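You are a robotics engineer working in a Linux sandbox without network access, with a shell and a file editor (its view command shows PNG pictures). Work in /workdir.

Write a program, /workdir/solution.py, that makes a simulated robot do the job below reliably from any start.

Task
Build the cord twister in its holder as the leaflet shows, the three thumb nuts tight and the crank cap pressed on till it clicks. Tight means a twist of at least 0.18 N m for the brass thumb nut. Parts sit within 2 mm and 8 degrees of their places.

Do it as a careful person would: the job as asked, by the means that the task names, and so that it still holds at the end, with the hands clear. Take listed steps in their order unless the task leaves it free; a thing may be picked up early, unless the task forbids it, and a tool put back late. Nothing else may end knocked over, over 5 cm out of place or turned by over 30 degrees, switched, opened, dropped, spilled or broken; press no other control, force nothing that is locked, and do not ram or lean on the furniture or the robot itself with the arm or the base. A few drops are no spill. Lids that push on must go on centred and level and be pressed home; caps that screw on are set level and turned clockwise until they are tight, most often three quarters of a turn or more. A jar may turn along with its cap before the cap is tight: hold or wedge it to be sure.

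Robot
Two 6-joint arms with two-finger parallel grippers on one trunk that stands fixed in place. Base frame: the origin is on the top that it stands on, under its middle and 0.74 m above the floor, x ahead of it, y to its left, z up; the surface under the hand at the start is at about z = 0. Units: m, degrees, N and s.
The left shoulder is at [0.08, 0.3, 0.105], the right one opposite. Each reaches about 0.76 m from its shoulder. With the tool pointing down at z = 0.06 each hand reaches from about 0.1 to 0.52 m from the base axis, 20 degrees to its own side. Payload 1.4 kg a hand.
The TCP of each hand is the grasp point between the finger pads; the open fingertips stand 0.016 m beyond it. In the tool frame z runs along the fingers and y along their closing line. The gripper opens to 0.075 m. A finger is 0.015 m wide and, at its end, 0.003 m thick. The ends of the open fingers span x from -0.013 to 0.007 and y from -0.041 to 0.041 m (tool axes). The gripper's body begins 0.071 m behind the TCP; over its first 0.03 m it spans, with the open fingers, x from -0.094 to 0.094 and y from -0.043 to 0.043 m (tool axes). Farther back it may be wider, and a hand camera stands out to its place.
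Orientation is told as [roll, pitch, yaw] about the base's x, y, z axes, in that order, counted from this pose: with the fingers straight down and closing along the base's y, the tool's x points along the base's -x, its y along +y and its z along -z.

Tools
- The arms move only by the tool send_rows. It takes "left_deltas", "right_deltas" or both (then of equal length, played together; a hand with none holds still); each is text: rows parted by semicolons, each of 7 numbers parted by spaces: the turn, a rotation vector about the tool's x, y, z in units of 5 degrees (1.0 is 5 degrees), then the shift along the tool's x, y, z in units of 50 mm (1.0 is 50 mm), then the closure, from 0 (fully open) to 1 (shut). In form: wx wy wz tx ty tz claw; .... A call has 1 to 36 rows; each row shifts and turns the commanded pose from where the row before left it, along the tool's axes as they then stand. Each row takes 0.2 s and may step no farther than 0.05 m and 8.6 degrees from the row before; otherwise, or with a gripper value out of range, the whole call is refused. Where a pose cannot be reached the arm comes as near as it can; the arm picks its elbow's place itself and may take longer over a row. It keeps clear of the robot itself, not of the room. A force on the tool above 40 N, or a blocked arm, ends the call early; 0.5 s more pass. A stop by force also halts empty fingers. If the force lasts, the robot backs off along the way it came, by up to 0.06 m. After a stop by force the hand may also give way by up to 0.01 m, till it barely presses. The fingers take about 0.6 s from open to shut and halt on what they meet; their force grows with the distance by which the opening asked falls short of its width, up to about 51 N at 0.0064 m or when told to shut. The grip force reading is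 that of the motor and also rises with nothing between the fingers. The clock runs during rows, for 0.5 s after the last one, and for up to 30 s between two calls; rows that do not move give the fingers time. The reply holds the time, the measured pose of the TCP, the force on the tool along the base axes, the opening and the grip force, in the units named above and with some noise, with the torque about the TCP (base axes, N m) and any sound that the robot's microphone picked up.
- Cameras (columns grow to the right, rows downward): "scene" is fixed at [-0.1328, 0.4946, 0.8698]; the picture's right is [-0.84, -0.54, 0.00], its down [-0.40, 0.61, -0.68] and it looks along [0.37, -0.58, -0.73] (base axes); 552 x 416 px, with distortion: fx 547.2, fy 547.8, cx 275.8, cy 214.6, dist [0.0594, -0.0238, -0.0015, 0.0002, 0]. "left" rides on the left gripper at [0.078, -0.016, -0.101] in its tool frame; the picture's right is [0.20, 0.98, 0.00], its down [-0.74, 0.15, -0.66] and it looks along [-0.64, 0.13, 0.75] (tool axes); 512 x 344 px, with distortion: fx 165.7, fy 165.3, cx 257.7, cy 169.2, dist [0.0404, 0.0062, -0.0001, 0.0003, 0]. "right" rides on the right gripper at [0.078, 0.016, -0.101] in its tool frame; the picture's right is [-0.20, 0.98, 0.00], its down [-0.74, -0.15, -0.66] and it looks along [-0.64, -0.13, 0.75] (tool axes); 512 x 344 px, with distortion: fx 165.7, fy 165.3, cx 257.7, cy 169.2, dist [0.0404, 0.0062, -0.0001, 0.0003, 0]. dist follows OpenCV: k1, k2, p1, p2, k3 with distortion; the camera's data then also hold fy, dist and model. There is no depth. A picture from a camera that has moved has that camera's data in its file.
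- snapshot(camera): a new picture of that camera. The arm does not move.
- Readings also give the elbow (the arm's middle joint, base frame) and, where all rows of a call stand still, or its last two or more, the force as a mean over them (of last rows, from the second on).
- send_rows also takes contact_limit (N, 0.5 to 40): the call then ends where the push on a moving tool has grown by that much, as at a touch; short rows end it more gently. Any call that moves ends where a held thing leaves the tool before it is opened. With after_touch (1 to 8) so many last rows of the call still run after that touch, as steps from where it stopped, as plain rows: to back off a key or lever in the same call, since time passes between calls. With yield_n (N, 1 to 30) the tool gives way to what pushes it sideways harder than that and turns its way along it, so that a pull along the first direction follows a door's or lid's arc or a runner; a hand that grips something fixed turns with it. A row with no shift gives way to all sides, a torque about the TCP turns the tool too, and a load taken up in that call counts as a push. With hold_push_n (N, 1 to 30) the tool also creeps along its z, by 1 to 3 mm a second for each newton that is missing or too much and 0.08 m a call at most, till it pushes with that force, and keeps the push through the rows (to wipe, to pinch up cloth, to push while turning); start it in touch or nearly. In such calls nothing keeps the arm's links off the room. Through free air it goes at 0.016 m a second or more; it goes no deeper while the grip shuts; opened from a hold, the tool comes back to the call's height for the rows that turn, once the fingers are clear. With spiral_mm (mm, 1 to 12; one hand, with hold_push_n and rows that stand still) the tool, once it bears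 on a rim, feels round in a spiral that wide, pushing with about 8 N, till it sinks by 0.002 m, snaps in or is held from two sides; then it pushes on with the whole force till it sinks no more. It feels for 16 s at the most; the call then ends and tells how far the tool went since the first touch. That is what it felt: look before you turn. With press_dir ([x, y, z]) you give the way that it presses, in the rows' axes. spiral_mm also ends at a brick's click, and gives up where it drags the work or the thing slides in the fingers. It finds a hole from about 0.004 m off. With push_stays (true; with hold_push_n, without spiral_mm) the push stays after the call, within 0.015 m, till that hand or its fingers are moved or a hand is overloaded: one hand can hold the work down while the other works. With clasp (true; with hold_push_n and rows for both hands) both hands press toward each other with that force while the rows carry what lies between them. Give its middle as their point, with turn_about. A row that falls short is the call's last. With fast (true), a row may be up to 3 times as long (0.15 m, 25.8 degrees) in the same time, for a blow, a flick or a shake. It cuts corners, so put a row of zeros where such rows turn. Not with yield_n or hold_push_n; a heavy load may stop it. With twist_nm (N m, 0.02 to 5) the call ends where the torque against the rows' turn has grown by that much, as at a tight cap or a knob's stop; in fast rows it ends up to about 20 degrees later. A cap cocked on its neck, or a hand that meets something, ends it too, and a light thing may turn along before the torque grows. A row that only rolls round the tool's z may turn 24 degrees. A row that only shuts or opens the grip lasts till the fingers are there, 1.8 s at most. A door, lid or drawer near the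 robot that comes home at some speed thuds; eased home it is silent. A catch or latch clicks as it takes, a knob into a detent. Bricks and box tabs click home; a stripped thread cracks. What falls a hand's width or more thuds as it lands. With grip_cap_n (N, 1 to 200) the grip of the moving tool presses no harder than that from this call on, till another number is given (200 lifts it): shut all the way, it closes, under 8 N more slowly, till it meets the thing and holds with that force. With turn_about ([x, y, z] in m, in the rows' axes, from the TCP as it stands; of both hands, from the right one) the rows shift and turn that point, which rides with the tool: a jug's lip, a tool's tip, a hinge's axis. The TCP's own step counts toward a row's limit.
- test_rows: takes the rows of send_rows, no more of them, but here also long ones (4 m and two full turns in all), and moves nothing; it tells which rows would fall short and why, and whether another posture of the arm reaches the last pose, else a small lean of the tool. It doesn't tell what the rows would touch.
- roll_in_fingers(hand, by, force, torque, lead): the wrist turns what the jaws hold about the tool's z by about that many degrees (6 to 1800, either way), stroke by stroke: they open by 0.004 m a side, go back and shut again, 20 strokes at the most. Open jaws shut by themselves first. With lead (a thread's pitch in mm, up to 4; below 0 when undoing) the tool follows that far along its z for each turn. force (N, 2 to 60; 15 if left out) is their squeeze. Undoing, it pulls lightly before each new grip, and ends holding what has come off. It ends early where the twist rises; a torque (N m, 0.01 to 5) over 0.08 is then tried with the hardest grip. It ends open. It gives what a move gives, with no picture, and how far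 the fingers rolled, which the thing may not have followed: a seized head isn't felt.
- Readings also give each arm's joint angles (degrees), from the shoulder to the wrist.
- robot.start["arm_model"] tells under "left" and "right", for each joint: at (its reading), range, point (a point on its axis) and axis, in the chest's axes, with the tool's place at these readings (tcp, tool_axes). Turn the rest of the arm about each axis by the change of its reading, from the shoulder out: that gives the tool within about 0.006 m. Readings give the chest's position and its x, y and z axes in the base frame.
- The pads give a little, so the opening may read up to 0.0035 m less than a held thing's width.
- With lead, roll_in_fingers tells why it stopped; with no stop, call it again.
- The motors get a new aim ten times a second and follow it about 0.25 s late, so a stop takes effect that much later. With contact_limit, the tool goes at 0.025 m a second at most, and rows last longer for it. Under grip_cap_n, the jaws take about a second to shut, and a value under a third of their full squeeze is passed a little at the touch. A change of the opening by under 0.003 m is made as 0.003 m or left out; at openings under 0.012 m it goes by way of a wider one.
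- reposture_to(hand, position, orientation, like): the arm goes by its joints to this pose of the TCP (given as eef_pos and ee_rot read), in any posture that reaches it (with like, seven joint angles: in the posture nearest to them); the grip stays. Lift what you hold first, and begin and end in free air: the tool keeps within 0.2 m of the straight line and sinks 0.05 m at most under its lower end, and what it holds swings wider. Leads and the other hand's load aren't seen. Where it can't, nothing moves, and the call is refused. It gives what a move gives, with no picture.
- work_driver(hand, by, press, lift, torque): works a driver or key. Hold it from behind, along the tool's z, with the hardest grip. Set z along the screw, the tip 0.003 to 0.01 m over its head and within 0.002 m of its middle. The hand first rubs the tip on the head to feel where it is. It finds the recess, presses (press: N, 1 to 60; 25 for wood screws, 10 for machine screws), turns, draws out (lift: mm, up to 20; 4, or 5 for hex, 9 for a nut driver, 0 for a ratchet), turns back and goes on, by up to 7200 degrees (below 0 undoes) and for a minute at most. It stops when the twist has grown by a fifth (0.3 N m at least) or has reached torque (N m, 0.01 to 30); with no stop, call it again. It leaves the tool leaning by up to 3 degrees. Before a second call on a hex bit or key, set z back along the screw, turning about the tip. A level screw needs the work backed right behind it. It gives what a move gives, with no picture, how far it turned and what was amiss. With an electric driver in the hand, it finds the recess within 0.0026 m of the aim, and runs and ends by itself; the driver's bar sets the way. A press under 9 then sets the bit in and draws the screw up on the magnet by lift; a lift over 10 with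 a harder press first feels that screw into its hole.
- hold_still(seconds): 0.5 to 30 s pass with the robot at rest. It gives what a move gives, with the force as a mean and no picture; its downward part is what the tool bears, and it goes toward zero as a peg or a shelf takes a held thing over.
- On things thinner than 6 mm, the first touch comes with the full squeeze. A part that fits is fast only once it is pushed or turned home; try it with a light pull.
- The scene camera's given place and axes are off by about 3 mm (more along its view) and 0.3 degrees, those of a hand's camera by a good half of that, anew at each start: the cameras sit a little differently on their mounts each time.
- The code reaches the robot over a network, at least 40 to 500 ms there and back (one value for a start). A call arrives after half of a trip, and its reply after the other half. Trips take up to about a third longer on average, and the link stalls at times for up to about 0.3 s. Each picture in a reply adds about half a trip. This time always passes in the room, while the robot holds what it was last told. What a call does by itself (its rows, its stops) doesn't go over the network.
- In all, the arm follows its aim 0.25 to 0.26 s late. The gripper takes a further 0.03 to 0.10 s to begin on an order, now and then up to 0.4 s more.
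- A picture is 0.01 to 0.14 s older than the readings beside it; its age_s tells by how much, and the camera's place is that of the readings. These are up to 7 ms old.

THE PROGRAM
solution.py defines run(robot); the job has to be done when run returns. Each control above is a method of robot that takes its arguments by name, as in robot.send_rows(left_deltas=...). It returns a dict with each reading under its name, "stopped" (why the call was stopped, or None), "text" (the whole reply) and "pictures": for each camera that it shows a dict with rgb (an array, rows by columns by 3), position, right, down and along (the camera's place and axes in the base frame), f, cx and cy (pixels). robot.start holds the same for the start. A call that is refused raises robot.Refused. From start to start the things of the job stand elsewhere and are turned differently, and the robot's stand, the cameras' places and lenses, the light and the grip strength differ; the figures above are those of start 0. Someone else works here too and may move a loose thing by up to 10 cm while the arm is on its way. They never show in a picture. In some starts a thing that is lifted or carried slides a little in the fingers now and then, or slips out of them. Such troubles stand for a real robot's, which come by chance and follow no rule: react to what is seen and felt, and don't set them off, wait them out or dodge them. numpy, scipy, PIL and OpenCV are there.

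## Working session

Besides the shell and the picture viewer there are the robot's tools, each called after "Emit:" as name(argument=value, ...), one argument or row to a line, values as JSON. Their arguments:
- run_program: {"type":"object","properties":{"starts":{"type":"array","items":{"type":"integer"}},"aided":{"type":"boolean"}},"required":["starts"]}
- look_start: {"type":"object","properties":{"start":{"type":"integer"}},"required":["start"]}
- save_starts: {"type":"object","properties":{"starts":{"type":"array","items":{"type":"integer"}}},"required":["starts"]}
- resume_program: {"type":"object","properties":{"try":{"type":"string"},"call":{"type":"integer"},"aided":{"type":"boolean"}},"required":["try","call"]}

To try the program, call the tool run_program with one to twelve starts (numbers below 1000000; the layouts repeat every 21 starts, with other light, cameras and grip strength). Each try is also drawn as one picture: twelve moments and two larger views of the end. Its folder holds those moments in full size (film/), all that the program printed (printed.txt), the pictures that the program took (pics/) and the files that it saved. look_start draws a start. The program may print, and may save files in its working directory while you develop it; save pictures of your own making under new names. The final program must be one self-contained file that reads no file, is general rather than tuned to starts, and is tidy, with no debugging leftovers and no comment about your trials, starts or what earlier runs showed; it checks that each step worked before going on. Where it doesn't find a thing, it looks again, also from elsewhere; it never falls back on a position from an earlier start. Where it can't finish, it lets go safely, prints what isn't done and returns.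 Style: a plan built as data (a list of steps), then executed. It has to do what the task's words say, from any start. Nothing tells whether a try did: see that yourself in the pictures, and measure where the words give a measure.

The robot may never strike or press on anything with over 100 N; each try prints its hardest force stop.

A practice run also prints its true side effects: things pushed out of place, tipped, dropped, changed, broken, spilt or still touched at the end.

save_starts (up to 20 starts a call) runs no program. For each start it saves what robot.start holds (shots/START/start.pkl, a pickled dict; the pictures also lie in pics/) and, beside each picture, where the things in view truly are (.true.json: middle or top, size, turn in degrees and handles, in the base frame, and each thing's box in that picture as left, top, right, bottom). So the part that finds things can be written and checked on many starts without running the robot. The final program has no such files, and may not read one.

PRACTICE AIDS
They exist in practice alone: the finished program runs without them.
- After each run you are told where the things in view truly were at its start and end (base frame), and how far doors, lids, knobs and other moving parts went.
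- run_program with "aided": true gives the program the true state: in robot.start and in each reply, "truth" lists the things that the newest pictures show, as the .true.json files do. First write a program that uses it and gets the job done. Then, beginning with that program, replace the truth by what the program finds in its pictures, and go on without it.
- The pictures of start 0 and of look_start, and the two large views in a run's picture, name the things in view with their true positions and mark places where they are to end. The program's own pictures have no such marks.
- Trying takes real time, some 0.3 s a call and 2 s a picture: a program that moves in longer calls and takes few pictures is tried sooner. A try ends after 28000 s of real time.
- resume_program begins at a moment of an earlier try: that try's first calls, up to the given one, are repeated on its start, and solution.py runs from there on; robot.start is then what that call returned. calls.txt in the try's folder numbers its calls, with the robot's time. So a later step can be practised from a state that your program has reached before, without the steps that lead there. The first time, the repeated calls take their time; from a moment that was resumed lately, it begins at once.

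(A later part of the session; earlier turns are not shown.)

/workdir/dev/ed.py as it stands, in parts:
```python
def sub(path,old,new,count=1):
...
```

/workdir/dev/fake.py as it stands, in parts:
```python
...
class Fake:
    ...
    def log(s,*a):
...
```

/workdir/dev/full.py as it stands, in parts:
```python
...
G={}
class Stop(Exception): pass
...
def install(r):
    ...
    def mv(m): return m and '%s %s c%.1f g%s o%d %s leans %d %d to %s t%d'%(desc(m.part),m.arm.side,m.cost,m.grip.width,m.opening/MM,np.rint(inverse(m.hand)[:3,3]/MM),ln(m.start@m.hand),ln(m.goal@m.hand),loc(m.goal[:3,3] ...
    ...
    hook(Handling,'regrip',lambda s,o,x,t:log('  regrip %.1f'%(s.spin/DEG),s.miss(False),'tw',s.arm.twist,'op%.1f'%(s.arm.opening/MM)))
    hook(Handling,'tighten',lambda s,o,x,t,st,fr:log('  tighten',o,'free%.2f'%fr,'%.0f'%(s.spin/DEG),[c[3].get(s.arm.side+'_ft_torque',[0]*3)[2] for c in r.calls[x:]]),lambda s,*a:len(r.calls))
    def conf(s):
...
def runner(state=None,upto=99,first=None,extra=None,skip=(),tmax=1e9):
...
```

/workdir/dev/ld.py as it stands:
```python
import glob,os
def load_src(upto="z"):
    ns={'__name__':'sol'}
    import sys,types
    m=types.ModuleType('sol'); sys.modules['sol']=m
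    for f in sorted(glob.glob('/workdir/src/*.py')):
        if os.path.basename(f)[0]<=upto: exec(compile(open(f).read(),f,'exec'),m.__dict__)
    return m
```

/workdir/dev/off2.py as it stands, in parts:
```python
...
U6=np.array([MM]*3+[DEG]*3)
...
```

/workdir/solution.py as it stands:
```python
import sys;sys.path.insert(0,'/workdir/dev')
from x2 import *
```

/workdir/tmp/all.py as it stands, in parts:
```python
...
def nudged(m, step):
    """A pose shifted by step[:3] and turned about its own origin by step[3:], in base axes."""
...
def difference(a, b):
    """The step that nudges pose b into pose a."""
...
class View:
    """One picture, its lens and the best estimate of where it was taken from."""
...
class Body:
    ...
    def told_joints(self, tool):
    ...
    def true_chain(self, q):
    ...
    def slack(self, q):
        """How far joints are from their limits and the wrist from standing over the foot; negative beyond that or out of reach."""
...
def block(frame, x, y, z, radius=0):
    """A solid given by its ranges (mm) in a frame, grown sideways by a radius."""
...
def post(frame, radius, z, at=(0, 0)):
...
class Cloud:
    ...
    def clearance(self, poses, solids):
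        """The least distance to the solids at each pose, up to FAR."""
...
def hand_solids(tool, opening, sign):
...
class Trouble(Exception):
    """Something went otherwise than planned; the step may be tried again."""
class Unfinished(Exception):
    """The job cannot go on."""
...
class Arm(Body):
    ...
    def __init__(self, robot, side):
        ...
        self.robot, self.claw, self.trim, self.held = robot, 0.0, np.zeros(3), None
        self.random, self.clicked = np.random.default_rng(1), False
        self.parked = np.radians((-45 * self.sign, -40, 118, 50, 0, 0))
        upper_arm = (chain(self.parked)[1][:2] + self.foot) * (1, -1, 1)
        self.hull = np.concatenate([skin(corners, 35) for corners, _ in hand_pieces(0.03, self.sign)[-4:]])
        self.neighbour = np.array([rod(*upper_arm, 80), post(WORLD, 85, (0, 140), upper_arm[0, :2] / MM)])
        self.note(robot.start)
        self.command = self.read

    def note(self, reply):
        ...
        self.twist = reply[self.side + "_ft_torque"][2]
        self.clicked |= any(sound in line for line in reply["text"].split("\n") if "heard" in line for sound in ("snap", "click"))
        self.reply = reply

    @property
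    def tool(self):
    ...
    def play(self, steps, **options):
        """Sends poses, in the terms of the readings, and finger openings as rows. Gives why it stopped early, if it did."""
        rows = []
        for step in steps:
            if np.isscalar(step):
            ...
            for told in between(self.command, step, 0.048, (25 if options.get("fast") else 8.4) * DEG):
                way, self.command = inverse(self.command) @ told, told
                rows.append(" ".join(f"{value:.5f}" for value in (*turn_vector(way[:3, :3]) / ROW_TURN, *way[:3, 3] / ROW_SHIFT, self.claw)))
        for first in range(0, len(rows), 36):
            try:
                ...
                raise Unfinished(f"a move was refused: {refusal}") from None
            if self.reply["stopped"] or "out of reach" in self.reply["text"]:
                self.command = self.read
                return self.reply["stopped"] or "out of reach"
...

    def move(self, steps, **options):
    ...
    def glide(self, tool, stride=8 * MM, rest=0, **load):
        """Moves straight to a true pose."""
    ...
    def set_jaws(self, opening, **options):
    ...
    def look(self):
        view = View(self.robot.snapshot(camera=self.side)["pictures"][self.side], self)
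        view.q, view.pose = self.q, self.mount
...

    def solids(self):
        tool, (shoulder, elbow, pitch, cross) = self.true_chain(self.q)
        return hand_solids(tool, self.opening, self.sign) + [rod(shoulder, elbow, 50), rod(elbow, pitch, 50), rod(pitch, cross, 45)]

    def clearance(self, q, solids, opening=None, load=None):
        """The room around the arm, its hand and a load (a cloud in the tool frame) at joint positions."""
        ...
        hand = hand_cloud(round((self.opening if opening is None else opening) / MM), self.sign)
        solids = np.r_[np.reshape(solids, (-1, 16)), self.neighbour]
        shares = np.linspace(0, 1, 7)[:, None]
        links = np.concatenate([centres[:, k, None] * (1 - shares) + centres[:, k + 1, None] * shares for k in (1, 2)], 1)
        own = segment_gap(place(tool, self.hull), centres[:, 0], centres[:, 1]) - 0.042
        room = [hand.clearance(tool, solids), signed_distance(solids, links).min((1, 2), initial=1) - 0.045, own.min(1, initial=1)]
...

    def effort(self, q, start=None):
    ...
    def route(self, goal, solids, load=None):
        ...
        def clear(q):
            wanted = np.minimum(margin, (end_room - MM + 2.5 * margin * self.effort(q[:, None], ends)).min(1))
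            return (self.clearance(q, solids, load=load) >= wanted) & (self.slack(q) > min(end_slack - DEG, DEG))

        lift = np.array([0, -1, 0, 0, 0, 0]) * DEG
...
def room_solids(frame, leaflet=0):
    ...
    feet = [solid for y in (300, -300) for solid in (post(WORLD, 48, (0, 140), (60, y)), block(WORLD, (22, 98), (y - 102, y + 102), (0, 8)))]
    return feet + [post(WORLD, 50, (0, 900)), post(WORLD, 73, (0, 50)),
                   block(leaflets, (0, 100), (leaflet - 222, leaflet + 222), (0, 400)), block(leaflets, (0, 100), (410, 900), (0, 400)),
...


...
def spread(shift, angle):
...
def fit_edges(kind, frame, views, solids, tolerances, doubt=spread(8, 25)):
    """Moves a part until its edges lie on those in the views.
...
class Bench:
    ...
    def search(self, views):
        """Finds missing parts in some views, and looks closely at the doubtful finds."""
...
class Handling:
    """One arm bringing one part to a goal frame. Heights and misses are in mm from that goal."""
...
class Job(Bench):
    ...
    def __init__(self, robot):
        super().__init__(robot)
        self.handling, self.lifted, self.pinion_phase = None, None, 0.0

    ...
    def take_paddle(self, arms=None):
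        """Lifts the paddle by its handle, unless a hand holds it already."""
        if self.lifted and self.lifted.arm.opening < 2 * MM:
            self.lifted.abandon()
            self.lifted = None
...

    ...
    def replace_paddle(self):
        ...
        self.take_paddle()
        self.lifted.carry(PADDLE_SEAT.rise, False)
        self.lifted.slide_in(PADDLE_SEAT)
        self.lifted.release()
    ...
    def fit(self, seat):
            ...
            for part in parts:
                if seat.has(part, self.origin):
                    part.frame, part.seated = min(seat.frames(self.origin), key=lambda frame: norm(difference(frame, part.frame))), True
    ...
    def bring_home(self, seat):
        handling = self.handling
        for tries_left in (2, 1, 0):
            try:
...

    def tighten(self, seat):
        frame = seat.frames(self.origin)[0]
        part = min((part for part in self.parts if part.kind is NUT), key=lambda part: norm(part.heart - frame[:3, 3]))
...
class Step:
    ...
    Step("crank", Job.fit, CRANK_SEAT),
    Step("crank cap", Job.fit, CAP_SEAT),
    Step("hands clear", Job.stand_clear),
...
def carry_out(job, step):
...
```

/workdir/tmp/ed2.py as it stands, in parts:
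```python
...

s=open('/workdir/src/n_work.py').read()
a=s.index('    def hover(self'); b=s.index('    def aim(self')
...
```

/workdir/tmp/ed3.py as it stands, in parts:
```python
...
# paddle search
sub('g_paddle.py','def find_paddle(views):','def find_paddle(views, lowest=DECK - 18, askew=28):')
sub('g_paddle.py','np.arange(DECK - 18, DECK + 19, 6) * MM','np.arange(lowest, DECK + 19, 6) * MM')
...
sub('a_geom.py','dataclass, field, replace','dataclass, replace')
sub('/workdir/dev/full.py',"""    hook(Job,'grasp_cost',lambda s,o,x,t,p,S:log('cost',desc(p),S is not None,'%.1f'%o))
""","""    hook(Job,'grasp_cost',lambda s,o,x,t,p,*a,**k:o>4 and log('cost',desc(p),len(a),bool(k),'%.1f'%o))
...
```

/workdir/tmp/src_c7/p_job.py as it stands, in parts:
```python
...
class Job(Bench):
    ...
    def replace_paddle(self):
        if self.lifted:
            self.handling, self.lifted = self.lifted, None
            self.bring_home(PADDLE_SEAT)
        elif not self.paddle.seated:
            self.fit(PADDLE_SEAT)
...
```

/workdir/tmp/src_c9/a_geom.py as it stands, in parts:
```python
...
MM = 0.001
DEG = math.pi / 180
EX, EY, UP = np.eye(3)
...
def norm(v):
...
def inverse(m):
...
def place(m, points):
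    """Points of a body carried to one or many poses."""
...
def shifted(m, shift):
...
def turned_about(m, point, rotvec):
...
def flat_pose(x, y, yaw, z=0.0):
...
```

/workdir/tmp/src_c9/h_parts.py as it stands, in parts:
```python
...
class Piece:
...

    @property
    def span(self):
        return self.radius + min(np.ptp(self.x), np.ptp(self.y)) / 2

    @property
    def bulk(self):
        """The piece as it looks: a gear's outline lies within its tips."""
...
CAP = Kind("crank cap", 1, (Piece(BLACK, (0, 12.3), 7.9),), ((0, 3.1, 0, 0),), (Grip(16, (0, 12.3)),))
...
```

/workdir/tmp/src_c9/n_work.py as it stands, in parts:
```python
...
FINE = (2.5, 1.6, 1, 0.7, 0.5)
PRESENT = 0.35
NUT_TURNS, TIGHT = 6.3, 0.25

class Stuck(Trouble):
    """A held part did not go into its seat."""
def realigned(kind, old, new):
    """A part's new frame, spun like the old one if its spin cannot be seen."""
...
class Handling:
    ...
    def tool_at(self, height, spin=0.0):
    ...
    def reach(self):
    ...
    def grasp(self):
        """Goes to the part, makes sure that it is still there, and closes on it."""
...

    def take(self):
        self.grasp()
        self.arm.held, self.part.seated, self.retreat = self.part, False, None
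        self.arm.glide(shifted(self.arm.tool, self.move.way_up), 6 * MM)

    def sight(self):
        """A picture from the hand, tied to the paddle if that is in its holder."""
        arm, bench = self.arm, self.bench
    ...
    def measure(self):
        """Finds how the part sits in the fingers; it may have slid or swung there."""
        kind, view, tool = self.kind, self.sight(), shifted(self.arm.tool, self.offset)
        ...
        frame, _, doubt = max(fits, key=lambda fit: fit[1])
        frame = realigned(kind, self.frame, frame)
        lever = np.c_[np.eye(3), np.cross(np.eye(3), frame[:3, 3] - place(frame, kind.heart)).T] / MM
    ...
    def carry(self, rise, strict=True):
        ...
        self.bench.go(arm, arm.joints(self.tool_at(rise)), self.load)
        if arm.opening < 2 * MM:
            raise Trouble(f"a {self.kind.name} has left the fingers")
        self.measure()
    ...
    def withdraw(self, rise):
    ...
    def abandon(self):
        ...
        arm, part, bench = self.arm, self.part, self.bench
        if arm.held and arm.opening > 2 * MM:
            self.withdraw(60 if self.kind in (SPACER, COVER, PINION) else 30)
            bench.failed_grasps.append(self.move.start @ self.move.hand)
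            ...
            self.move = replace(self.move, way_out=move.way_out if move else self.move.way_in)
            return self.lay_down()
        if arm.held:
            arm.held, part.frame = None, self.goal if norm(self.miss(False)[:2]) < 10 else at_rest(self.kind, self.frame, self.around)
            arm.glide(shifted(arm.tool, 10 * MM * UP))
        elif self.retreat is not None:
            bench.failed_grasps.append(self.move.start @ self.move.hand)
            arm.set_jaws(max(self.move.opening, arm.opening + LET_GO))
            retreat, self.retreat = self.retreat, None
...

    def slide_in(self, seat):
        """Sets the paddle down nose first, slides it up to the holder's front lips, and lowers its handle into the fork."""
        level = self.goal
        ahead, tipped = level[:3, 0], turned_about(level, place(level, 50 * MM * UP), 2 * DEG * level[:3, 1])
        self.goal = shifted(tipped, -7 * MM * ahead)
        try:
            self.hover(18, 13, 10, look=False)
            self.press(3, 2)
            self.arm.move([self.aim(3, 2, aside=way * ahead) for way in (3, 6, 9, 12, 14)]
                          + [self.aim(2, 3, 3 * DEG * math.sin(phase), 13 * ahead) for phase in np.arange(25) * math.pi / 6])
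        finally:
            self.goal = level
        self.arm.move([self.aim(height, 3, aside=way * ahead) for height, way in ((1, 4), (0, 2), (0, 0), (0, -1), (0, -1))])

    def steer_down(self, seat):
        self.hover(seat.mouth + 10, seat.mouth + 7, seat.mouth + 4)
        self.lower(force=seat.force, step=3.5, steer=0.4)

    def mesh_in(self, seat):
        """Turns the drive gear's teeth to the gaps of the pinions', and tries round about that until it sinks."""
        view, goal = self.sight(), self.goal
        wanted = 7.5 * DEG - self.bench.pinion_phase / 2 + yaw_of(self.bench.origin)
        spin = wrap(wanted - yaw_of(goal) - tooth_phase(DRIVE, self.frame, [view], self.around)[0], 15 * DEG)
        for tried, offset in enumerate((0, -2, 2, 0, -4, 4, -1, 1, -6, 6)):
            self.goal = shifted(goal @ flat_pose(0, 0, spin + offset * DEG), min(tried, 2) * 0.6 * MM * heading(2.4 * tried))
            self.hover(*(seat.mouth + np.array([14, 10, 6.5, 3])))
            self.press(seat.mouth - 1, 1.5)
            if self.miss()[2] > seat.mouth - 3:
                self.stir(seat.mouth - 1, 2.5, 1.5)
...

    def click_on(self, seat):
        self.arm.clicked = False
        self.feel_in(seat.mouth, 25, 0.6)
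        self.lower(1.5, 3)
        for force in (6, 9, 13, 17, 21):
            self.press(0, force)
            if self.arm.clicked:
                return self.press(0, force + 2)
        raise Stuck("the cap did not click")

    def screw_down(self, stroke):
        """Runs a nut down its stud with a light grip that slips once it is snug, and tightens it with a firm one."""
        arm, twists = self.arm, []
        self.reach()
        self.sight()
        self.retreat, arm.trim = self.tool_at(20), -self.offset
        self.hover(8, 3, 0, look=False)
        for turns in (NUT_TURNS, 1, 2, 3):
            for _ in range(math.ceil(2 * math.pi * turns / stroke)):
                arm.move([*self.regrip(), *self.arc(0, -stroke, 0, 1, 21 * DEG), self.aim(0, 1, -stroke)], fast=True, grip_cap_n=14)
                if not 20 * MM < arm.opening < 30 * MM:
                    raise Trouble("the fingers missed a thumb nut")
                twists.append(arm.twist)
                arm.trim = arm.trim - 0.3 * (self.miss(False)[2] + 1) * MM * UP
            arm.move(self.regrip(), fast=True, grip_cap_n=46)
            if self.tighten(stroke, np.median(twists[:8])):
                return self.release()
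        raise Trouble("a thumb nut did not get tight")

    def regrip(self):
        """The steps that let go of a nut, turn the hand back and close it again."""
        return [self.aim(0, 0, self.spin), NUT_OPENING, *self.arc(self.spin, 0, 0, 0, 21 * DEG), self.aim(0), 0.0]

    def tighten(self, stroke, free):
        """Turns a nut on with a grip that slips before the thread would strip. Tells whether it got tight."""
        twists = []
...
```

```bash
cd /workdir; cp -r src tmp/src_c10
cat > tmp/e1.py <<'E'
import sys;sys.path.insert(0,'dev')
from ed import *
sub('g_paddle','post(WORLD, 50, (0, 900)), post(WORLD, 73, (0, 50))','post(WORLD, 42, (0, 900)), post(WORLD, 65, (0, 50))')
sub('e_arm','''        self.neighbour = np.array([rod(*upper_arm, 80), post(WORLD, 85, (0, 140), upper_arm[0, :2] / MM)])
''','''        feet = [block(WORLD, (48, 70), (y - 69, y + 69), (0, 56), 34) for y in (300, -300)] + [post(WORLD, 59, (0, 128), self.foot[:2] / MM)]
        self.barred = np.array([*feet, rod(*upper_arm, 80), post(WORLD, 85, (0, 140), upper_arm[0, :2] / MM)])
''')
sub('e_arm','self.neighbour]','self.barred]')
sub('e_arm','centres[:, 1]) - 0.042','centres[:, 1]) - 0.036')
sub('e_arm','''np.random.default_rng(1), False
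''','''np.random.default_rng(1), False, None
''')
sub('e_arm','self.random, self.clicked =','self.random, self.clicked, self.balked =')
sub('e_arm','''        self.clicked |= any(sound in line for line in reply["text"].split("\\n") if "heard" in line for sound in ("snap", "click"))
        self.reply = reply
''','''        self.reply = self.listen(reply)

    def listen(self, reply):
        self.clicked |= bool(re.search("heard.*(snap|click)", reply.get("text", "")))
        return reply
''')
sub('e_arm','View(self.robot.snapshot(camera=self.side)["pictures"]','View(self.listen(self.robot.snapshot(camera=self.side))["pictures"]')
sub('e_arm','''        rows = []
        for step in steps:''','''        rows, poses = [], []
        for step in steps:''')
sub('e_arm','''way, self.command = inverse(self.command) @ told, told
''','''way, self.command = inverse(self.command) @ told, told
                poses.append(told)
''')
sub('e_arm','''            if self.reply["stopped"] or "out of reach" in self.reply["text"]:
''','''            barred = re.search(r"row (\\d+): the arm would meet", self.reply["text"])
            self.balked = self.told_joints(poses[first + int(barred[1]) - 1]) if barred else None
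            if self.reply["stopped"] or "out of reach" in self.reply["text"]:
''')
sub('e_arm','''        tool, (shoulder, elbow, pitch, cross) = self.true_chain(self.q)
        return hand_solids(tool, self.opening, self.sign) + [rod(shoulder, elbow, 50), rod(elbow, pitch, 50), rod(pitch, cross, 45)]
''','''        """The arm with the room that the robot keeps around it."""
        tool, (shoulder, elbow, pitch, cross) = self.true_chain(self.q)
        solids = np.array(hand_solids(tool, self.opening, self.sign) + [rod(shoulder, elbow, 50), rod(elbow, pitch, 50), rod(pitch, cross, 45)])
        solids[:, 14:] += 20 * MM
        return list(solids)
''')
sub('e_arm','''            return (self.clearance(q, solids, load=load) >= wanted) & (self.slack(q) > min(end_slack - DEG, DEG))
''','''            allowed = self.balked is None or self.effort(q, self.balked) >= 0.95 * np.minimum(self.effort(ends, self.balked).min(), 0.3)
            return allowed & (self.clearance(q, solids, load=load) >= wanted) & (self.slack(q) > min(end_slack - DEG, DEG))
''')
# handling
sub('n_work','NUT_TURNS, TIGHT = 6.3, 0.25','NUT_TURNS, MOST_TURNS = 6.2, 12\nTIGHT = 0.31  # as read: the twist asked for, the wrist\'s friction, and a margin')
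sub('n_work','''    @property
    def load(self):''','''    @property
    def holding(self):
        return self.arm.opening > min(self.move.grip.width / 3, 5) * MM

    @property
    def load(self):''')
span('n_work','    def take(self):','    def sight(self):','''    def take(self):
        self.grasp()
        self.part.seated = False
        self.arm.glide(shifted(self.arm.tool, self.move.way_up), 6 * MM)
        self.arm.held, self.retreat = self.part, None

''')
span('n_work','        """Finds how the part sits','        frame = realigned(kind, self.frame, frame)','''        """Finds how the part sits in the fingers; it may have slid there."""
        kind, view, tool = self.kind, self.sight(), shifted(self.arm.tool, self.offset)
        axes, upright = np.kron(np.eye(2), tool[:3, :3]), spread((0, 0, 1.5), (0, 0, 0 if kind.round else 1.5))
        firm, slid = (fit_edges(kind, self.frame, [view], self.around, tolerances, axes @ spread((play, 0.6, play), (0.7, 2.8, 0.7)) @ axes.T + upright)
                      for play, tolerances in ((1, FINE), (4, (6, 4) + FINE)))
        frame, _, doubt = slid if slid[1] > firm[1] + 0.12 else firm
''')
sub('n_work','''        if arm.opening < 2 * MM:
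            raise Trouble(f"a {self.kind.name} has left''','''        if not self.holding:
            raise Trouble(f"a {self.kind.name} has left''')
sub('n_work','''        if arm.held and arm.opening > 2 * MM:
''','''        if arm.held:
            arm.set_jaws(0)
        if arm.held and self.kind is CAP and arm.clicked:
            self.release()
        elif arm.held and self.holding:
''')
sub('n_work','''            return self.lay_down()
        if arm.held:
''','''            return self.lay_down()
        elif arm.held:
''')
span('n_work','    def slide_in(self, seat):','    def steer_down','''    def slide_in(self, seat):
        """Sets the paddle down nose first, and rocks it up to the holder's front lips and then its handle down into the fork."""
        arm, level = self.arm, self.goal
        nose, (ahead, left) = np.array([34, 0, 50]) * MM, level[:3, :2].T

        def frame(tip, back, aside=0.0, swing=0.0):
            tipped = turned_about(level @ flat_pose(0, 0, swing * DEG), place(level, nose), tip * DEG * left)
            return shifted(tipped, (aside * left - back * ahead) * MM)

        def aim(onward, down, bearing, *stance):
            return arm.aim(frame(*stance) @ self.hand, onward * ahead - down * UP, place(inverse(self.hand), nose * (bearing, 1, 1)))

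        self.goal = frame(5.5, 7)
        try:
            self.hover(15, 9, 4, look=False)
        finally:
            self.goal = level
        waves, shares = np.sin(np.arange(1, 37) * math.pi / 6), np.minimum(np.arange(1, 37) / 12, 1)
        arm.move([aim(0, 2 * share, 1, 5.5, 7, 4 * wave * share) for wave, share in zip(waves[:24], shares)])
        for force in (3, 4.5, 6):
            arm.move([aim(force * share, 1.5, 1, 5.5, 7 - 7 * share, 3 * wave) for wave, share in zip(waves[:24], shares)])
            arm.move([aim(force - 0.5, 3, 1 - 2 * share, 5.5 - 5.5 * share, 0, 0, (3 + force) * wave) for wave, share in zip(waves, shares)])
            arm.move([aim(1, 3, -1, 0, 0, 0, 3 * wave) for wave in waves[:12]] + [aim(0, 2, -1, 0, 0)] * 2)
            if arm.tool[2, 3] < self.tool_at(2.2)[2, 3]:
                return
        raise Stuck("the paddle did not sink into its holder")

''')
span('n_work','    def click_on(self, seat):','    def regrip(self):','''    def click_on(self, seat):
        try:
            self.feel_in(seat.mouth, 25, 0.6)
            self.lower(1.5, 3)
        except Stuck:
            if not self.arm.clicked:
                raise
        for force in (6, 9, 13, 17, 21):
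            self.press(0, force)
            if self.arm.clicked:
                return self.press(0, force + 2)
        raise Stuck("the cap did not click")

    def screw_down(self, stroke):
        """Runs a nut down its stud with a light grip that slips once it is snug, and tightens it with a firm one."""
        arm, part = self.arm, self.part
        self.reach()
        self.sight()
        self.retreat, arm.trim = self.tool_at(20), -self.offset
        self.hover(8, 3, 0, look=False)
        snug = part.turns > 0
        while part.turns < MOST_TURNS:
            firm, part.turns = snug or part.turns > NUT_TURNS, part.turns + stroke / (2 * math.pi)
            turning = [] if firm else [*self.arc(0, -stroke, 0, 1, 21 * DEG), self.aim(0, 1, -stroke)]
            arm.move([*self.regrip(), *turning], fast=True, grip_cap_n=46 if firm else 14)
            if not 20 * MM < arm.opening < 30 * MM:
                raise Trouble("the fingers missed a thumb nut")
            if firm and self.tighten(stroke):
                return self.release()
            miss = self.miss(False)
            snug = not firm and norm(miss[:2]) > 4
            arm.trim = arm.trim - 0.3 * (miss[2] + 1) * MM * UP
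        raise Unfinished("a thumb nut did not get tight")

''')
s=open('src/n_work.py').read(); i=s.index('    def tighten(self, stroke, free):')
open('src/n_work.py','w').write(s[:i]+'''    def tighten(self, stroke):
        """Turns a nut on with a grip that slips before the thread would strip. Tells whether it got tight."""
        twists, spin, start = [], 0.0, self.miss(False)
        while spin < stroke - 4 * DEG:
            spin += (8 if len(twists) > 3 and max(twists[-3:]) < TIGHT / 2 else 4) * DEG
            self.arm.move([self.aim(0, 0, -min(spin, stroke))] * 2)
            twists.append(self.arm.twist)
            if sum(twist > TIGHT for twist in twists[-6:]) >= 3 or norm(self.miss(False) - start) > 8:
                return True
        return False
''')
sub('p_job','if self.lifted and self.lifted.arm.opening < 2 * MM:\n','if self.lifted:\n            self.lifted.arm.set_jaws(0)\n        if self.lifted and not self.lifted.holding:\n')
sub('p_job','''        self.lifted.carry(PADDLE_SEAT.rise, False)
''','''        self.lifted.withdraw(PADDLE_SEAT.rise)
        self.lifted.carry(PADDLE_SEAT.rise, False)
''')
sub('p_job','for tries_left in (2, 1, 0):','for tries_left in (1, 0):')
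sub('p_job','''    def tighten(self, seat):
        frame =''','''    def fit_cap(self, seat):
        for arm in self.arms:
            arm.clicked &= self.cap_begun
        self.cap_begun = True
        self.fit(seat)

    def tighten(self, seat):
        frame =''')
sub('p_job','self.handling, self.lifted, self.pinion_phase = None, None, 0.0','self.handling, self.lifted, self.pinion_phase, self.cap_begun = None, None, 0.0, False')
sub('p_job','Step("crank cap", Job.fit, CAP_SEAT)','Step("crank cap", Job.fit_cap, CAP_SEAT)')
sub('p_job','if seat.has(part, self.origin):','if seat.has(part, self.origin) and (seat.kind is not CAP or any(arm.clicked for arm in self.arms)):')
E
python tmp/e1.py; sed -n 1,22p src/a_geom.py; sed -n 100,156p src/h_parts.py; cat dev/ed.py; grep -h -o "heard[^'\]]*" runs/04*/out.txt runs/03*/out.txt | sort | uniq -c
```

```text
import contextlib
import functools
import math
from dataclasses import dataclass, replace

import cv2
import numpy as np
import scipy.sparse.csgraph
from scipy import ndimage, sparse, spatial
from scipy.spatial.transform import Rotation

cv2.setNumThreads(1)

# ---------------------------------------------------------------- geometry

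MM = 0.001
DEG = math.pi / 180
EX, EY, UP = np.eye(3)
TOOL_DOWN = np.diag([-1.0, 1.0, -1.0])


def norm(v):

    def outline(self, eye):
        """The edges in sight of an eye: points, tangents, and the colours to their left and right."""
        points, tangents = joined([self.rims] + [piece.bulk.flanks(eye) for piece in self.pieces if piece.radius])
        seen = in_sight(self.bulk, eye, points)
        points, tangents = points[seen], tangents[seen]
        aside = 0.4 * MM * unit(np.cross(points - eye, tangents))
        sides = self.colour_along(eye, np.concatenate([points - aside, points + aside])).reshape(2, -1).T
        edges = [(points, tangents, sides)]
        for points, tangents in self.mouths:
            upward = points[0, 2] > 0
            if unit(eye - points[0])[2] * (1 if upward else -1) > 0.35:
                seen = in_sight(self.bulk, eye, points)
                edges.append((points[seen], tangents[seen] * (-1 if upward else 1), np.tile((self.colours[0], HOLE), (seen.sum(), 1))))
        return joined(edges)


BUSH = Kind("brass bush", 3, (Piece(BRASS, (8, 16.5), 8.3), Piece(BRASS, (0, 8), 5.6)),
            ((16.5, 3.2, 0, 0), (0, 3.2, 0, 0)), (Grip(17, (8, 16.5)),), (0, 71, 90, 180), (35, 130))
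PINION = Kind("pinion spindle", 3, (Piece(CREAM, (36, 45.5), 14, teeth=12), Piece(CREAM, (45.5, 54.7), 6.6), Piece(STEEL, (0, 36), 2.8)),
              (), (Grip(28, (36, 45.5)), Grip(13.5, (45.5, 54.7), dislike=1.8)), (73, 90, 180), (0, 40, 115))
DRIVE = Kind("drive gear", 1, (Piece(RED, (17, 26.3), 26, teeth=24), Piece(RED, (26.3, 36), 7.3), Piece(RED, (8, 17), 7.3),
                               Piece(STEEL, (0, 8), 4), Piece(STEEL, (36, 59), 4.9), Piece(STEEL, (59, 70), 4.2), Piece(STEEL, (70, 80), 2.9)),
             (), (Grip(10, (36, 59)),), (37,), (0, 110))
SPACER = Kind("spacer", 3, (Piece(BLACK, (0, 27.8), 6.8),), ((27.8, 3.3, 0, 0), (0, 3.3, 0, 0)), (Grip(14, (8, 28)),), (0, 90, 180), (35, 65), either_way_up=True)
COVER = Kind("gear cover", 1, (Piece(GREEN, (0, 5), 64), Piece(GREEN, (5, 19), 10.8)),
             ((19, 5.2, 0, 0), *((5, 3.4, *at) for at in STUDS)), (Grip(22, (5, 19), lean=-7.5),), (0,), (), round=False)
NUT = Kind("brass thumb nut", 3, (Piece(BRASS, (4, 14), 12.7), Piece(BRASS, (0, 4), 6.8)),
           ((14, 3.2, 0, 0), (0, 3.2, 0, 0)), (Grip(26, (4, 14)),))
CRANK = Kind("crank", 1, (Piece(BROWN, (12, 39.5), 7.5, (47, 47)), Piece(STEEL, (0, 12), x=(-9, 55.8), y=(-8.8, 8.8))), ((12, 4, 0, 0),),
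             (Grip(18, (0, 12), 14, flat=True), Grip(18, (0, 12), 24, flat=True, dislike=0.3), Grip(15, (14, 39), 47, dislike=6)), (0,), (18, -18), round=False)
CAP = Kind("crank cap", 1, (Piece(BLACK, (0, 12.3), 7.9),), ((0, 3.1, 0, 0),), (Grip(16, (0, 12.3)),))
RACK = Kind("rack", 1, (Piece(WOOD, (0, 4), x=(-120, 145), y=(115, 275)), Piece(WOOD, (0, 14), x=(-120, -65), y=(115, 275)),
                        Piece(WOOD, (0, 44), x=(-10, 40), y=(115, 275)), Piece(WOOD, (0, 14), x=(88, 132), y=(173, 217))))
TRAY = Kind("tray", 1, (Piece(WOOD, (0, 8), x=(-120, 165), y=(-275, -115)), *(Piece(WOOD, (8, 20), 2.5, (-45, -45), (y, y)) for y in (-140, -195, -250))))
PADDLE = Kind("paddle", 1, (Piece(WOOD, (50, DECK), DECK_RADIUS), Piece(WOOD, (50, DECK), x=(-130, -60), y=(-15, 15)),
                            *(Piece(STEEL, (DECK, 106), 3, (x, x), (y, y)) for x, y in STUDS)),
              tuple((DECK, radius, *at) for at, radius in DECK_HOLES), (Grip(30, (50, DECK), -84, flat=True),), (0,), (), round=False)
KINDS = (BUSH, PINION, DRIVE, SPACER, COVER, NUT, CRANK, CAP)


@dataclass(eq=False)
class Part:
    kind: Kind
    frame: np.ndarray
    score: float = 1.0
    seated: bool = False
    inspected: bool = False
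    confirmed: bool = False

    @property
    def solids(self):
        return self.kind.solids(self.frame)

    @property
    def heart(self):
        return place(self.frame, self.kind.heart)
def sub(path,old,new,count=1):
    p='/workdir/src/'+path if '/' not in path else path; s=open(p).read()
    assert s.count(old)==count,(path,s.count(old),old[:60]); open(p,'w').write(s.replace(old,new))
def span(f,a,b,new):
    p='/workdir/src/'+f if '/' not in f else f; s=open(p).read(); i=s.index(a); j=s.index(b,i) if b else len(s); open(p,'w').write(s[:i]+new+s[j:])
      3 heard:Traceback (most recent call last):
  File "/workdir/tmp/e1.py", line 3, in <module>
    sub('g_paddle','post(WORLD, 50, (0, 900)), post(WORLD, 73, (0, 50))','post(WORLD, 42, (0, 900)), post(WORLD, 65, (0, 50))')
    ~~~^^^^^^^^^^^^^^^^^^^^^^^^^^^^^^^^^^^^^^^^^^^^^^^^^^^^^^^^^^^^^^^^^^^^^^^^^^^^^^^^^^^^^^^^^^^^^^^^^^^^^^^^^^^^^^^^^^^^^^^^
  File "/workdir/dev/ed.py", line 2, in sub
    p='/workdir/src/'+path if '/' not in path else path; s=open(p).read()
                                                           ~~~~^^^
FileNotFoundError: [Errno 2] No such file or directory: '/workdir/src/g_paddle'
```

```bash
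cd /workdir; cat > dev/ed.py <<'E'
def full(f): return f if '/' in f else '/workdir/src/'+f.removesuffix('.py')+'.py'
def sub(path,old,new,count=1):
    p=full(path); s=open(p).read()
    assert s.count(old)==count,(path,s.count(old),old[:60]); open(p,'w').write(s.replace(old,new))
def span(f,a,b,new):
    p=full(f); s=open(p).read(); i=s.index(a); j=s.index(b,i) if b else len(s); open(p,'w').write(s[:i]+new+s[j:])
E
python - <<'E'
s=open('/workdir/tmp/e1.py').read()
i=s.index("sub('p_job','''    def tighten(self, seat):"); j=s.index("sub('p_job','if seat.has(")
s=s[:i]+s[j:]+'''
sub('n_work','self.part.seated = False\\n','self.part.seated = self.arm.clicked = False\\n')
sub('a_geom','import math\\n','import math\\nimport re\\n')
sub('h_parts','    confirmed: bool = False\\n','    confirmed: bool = False\\n    turns: float = 0.0\\n')
'''
open('/workdir/tmp/e1.py','w').write(s)
E
python tmp/e1.py; python - <<'E'
import pickle,glob,re,collections
c=collections.Counter()
for f in glob.glob('/workdir/runs/04[0-3]*/calls.pkl'):
    for n,name,kw,r in pickle.load(open(f,'rb')):
        for l in r.get('text','').split('\n'):
            if 'heard' in l: c[name,l[:80]]+=1
print(c)
E
grep -n "class Rec" -A22 dev/off2.py | head -40
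```

```text
Counter({('send_rows', 'heard: snap'): 2})
```

```bash
cd /workdir; python - <<'E'
import sys;sys.path.insert(0,'dev')
from ed import *
sub('dev/full.py',"lambda s,o,x,t,st,fr:log('  tighten',o,'free%.2f'%fr,","lambda s,o,x,t,st:log('  tighten',o,'turns%.1f'%s.part.turns,")
E
cat > dev/x3.py <<'E'
from full import *
def loops(job,r):
    rng=np.random.default_rng(int(os.getcwd().split('start')[1])); f=Handling.slide_in; mv=Arm.move; G['most']=99
    def slide(s,seat):
        e=rng.normal(0,G['noise'],6)*(1,1,1,.5,.7,.7)*U6; s.hand=s.hand@nudged(WORLD,e); r.log('noise',e/U6)
        def m2(a,*x,**k):
            mv(a,*x,**k); d=difference(a.tool,job.origin@s.hand)/U6
            if len(x[0])>11: r.log('   ',d,np.array(a.reply[a.side+'_ft_force']))
        Arm.move=m2
        try: f(s,seat)
        finally: Arm.move=mv
    Handling.slide_in=slide
    for k in range(6):
        G['noise']=1e-9 if k<2 else 1.5; r.log('LOOP',k)
        if job.paddle.seated: job.take_paddle([job.arms[k%2]])
        carry_out(job,PLAN[4])
def run(robot): runner(upto=2,extra=loops,tmax=750)(robot)
E
printf "import sys;sys.path.insert(0,'/workdir/dev')\nfrom x3 import *\n" > solution.py; export OMP_NUM_THREADS=1 OPENBLAS_NUM_THREADS=1; cat dev/fake.py | head -70
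```

```text
"dry runs without physics or pictures: python dev/fake.py BENCH[,BENCH..] seed drop_prob [v]"
import sys;sys.path.insert(0,'/workdir/dev')
from full import *
import types
class Fake:
    class Refused(Exception): pass
    def __init__(s,b,seed,drop,verbose):
        s.start=b.start; s.rng=np.random.default_rng(seed); s.drop=drop; s.t=0; s.n=0; s.v=verbose; s.b=b; s.notes=[]
        s.true=[Part(PADDLE,b.origin.copy())]+true_parts(b.truth,b.M); s.fixed=b.room+b.supports; s.home=b.origin.copy()
        s.S={a.side:dict(a=a,cmd=a.told_pose(a.parked),op=.075,held=None,cap=200,fuse=None) for a in b.arms}
    def log(s,*a):
        if s.v or a[0] in('TROUBLE','HIT','DROP','FAILED','SHOVE'): print('%4d %5.0f'%(s.n,s.t),*a,flush=True)
    def solids(s,*wo): return np.array(sum((p.solids for p in s.true if p not in wo and not any(p is x['held'] for x in s.S.values())),s.fixed))
    def near(s,kind,p,r):
        c=[t for t in s.true if t.kind is kind and norm(t.heart-p)<r]; return min(c,key=lambda t:norm(t.heart-p)) if c else None
    def fall(s,p):
        for k in range(300):
            if p.kind is PADDLE: R=axis_turn(2,s.rng.normal(0,.2))@p.frame[:3,:3]
            else: R=axis_turn(2,s.rng.uniform(0,7))@(axis_turn(0,90*DEG*s.rng.choice((0,0,1,-1))) if p.kind is CRANK else axis_turn(1,s.rng.choice(p.kind.rests)*DEG))
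            xy=p.heart*(1,1,0)+s.rng.normal(0,.025+k*.0003,3)*(1,1,0); F=pose(R,xy-R@p.kind.heart); S=s.solids(p)
            top=.2-min(first_hits(S,xy+.2*UP,(xy-.8*UP)[None]).min(),.2) if s.rng.random()<.9 else .01*(signed_distance(S,xy+.005*UP).min()<0)
            F[2,3]+=top-place(F,p.kind.points)[:,2].min(); P=place(F,p.kind.points)
            if signed_distance(S,P).min()>-.5*MM and signed_distance(S,P[P[:,2]<top+MM]).min(1).max()<1.5*MM and xy[0]>.03 and top<.105: p.frame=F; return
    def send_rows(s,fast=False,grip_cap_n=None,**kw):
        (key,text),=kw.items(); side=key[:-7]; X=s.S[side]; a=X['a']; rows=np.array([r.split() for r in text.split(';')],float); s.n+=1; s.t+=.7; stopped=None; extra=''
        assert len(rows)<=36 and np.isfinite(rows).all() and norm(rows[:,:3]).max()*5<(25.8 if fast else 8.6) and norm(rows[:,3:6]).max()<1.001 and 0<=rows[:,6].min()<=rows[:,6].max()<=1
        X['cap']=grip_cap_n or X['cap']; Q=[]
        for v in rows:
            s.t+=.2; c=X['cmd']@pose(turn(v[:3]*ROW_TURN),v[3:6]*ROW_SHIFT); q=a.told_joints(c)
            if not a.slack(q)>-3*DEG: extra='out of reach'; s.log('TROUBLE','reach',q/DEG); break
            X['cmd']=c; tool=a.true_pose(q); want=(1-v[6])*.075
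            if X['held']: X['held'].frame=tool@X['rel']
            if X['held'] and want>X['op']:
                p=X['held']; X['held']=None; X['fuse']=None
                for seat in SEATS+(PADDLE_SEAT,):
                    F=min(seat.frames(s.home),key=lambda F:norm(difference(F,p.frame)))
                    if seat.kind is p.kind and norm((F-realigned(p.kind,F,p.frame))[:3,3]*(1,1,.4))<6*MM: p.frame=shifted(F,-5.5*MM*UP*(X['cap']<60 and p.kind is NUT)); break
                else:
                    if tilt_of(p.frame)>.02 or p.frame[2,3]<.05: p.frame=at_rest(p.kind,p.frame,s.solids(p))
            if not X['held'] and want<X['op'] and want==0:
                line=place(tool,np.array([[x,y,z] for y in np.arange(-X['op']/2,X['op']/2,.0005) for x in(-.005,0,.005) for z in(0,.005,.010,.014)]))
                for p in sorted(s.true,key=lambda p:-(signed_distance(p.solids,line).min(1)<0).sum()):
                    y=place(inverse(tool),line[signed_distance(p.solids,line).min(1)<0])[:,1]
                    if len(y): X.update(held=p,rel=inverse(tool)@p.frame,op=np.ptp(y)-.001,from_=p.heart,fuse=s.rng.uniform(.04,.25) if s.rng.random()<s.drop else None); break
            if not X['held']: X['op']=want
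            Q.append(q)
            if X['held'] and X['fuse'] and norm(X['held'].heart-X['from_'])>X['fuse']:
                p=X['held']; X.update(held=None,op=0,fuse=None); s.fall(p); s.log('DROP',desc(p)); stopped='stopped: the held thing left the tool'; break
        if X['held'] and X['held'].kind is CAP and X['held'].frame[2,3]<.123: extra+='\nheard: snap'
        if Q and len(rows)>1:
            S=s.solids(); room=a.clearance(np.array(Q),S,X['op'])
            if room.min()<-2.5*MM and not(X['held'] and len(rows)<20 and X['held'].heart[2]>.045):
                if X['op']==0 and not X['held']:
                    tip=place(tool,(0,0,.016)); p=min(s.true[1:],key=lambda p:norm(p.heart-tip)); way=unit((tool[:3,3]-a.true_pose(Q[0])[:3,3])*(1,1,0))
                    if norm((tool-a.true_pose(Q[0]))[:2,3])>.008 and norm(p.heart-tip)<.07: p.frame=at_rest(p.kind,shifted(p.frame,((tip-p.heart)@way+(p.kind.lead.span+4)*MM)*way),s.solids(p))
                else: s.log('HIT',side,'%.1f'%(room.min()/MM),len(rows),X['held'] and sn(X['held'].kind),loc(tool[:3,3]))
        c=X['cmd']; eu=Rotation.from_matrix(c[:3,:3]@TOOL_DOWN).as_euler('xyz',degrees=True)
        return {'stopped':stopped,'text':extra,side+'_eef_pos':c[:3,3],side+'_ee_rot':eu,side+'_opening':X['op'],side+'_ft_torque':[0,0,.45 if X['cap']==46 else .06],side+'_finger_force':50}
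W={}
def patch():
    def look(arm):
        W['r'].n+=1; v=View.__new__(View); v.arm=arm; v.q=arm.q; v.pose=arm.camera(arm.q); return v
    Arm.look=look; aim0=Arm.aim
    Arm.aim=lambda s,tool,push=(0,0,0),point=(0,0,0):(aim0(s,tool,push,point),aim0(s,shifted(tool,np.clip(push,-1.2,0)*MM)))[1]
    ti=Handling.turn_in; me=Handling.mesh_in
    def mesh(s,seat): s.hover(20,12); s.lower(force=3)
    object.__setattr__(DRIVE_SEAT,'method',mesh)
    def fe(kind,frame,views,solids,tol,doubt=None):
        t=W['r'].near(kind,place(frame,kind.heart),.012); return (t.frame.copy() if t else frame),.8*bool(t),spread(.4,.5)
    sol.fit_edges=fe; sol.register=lambda *a:None; sol.tooth_phase=lambda *a:(0.,1.)
```

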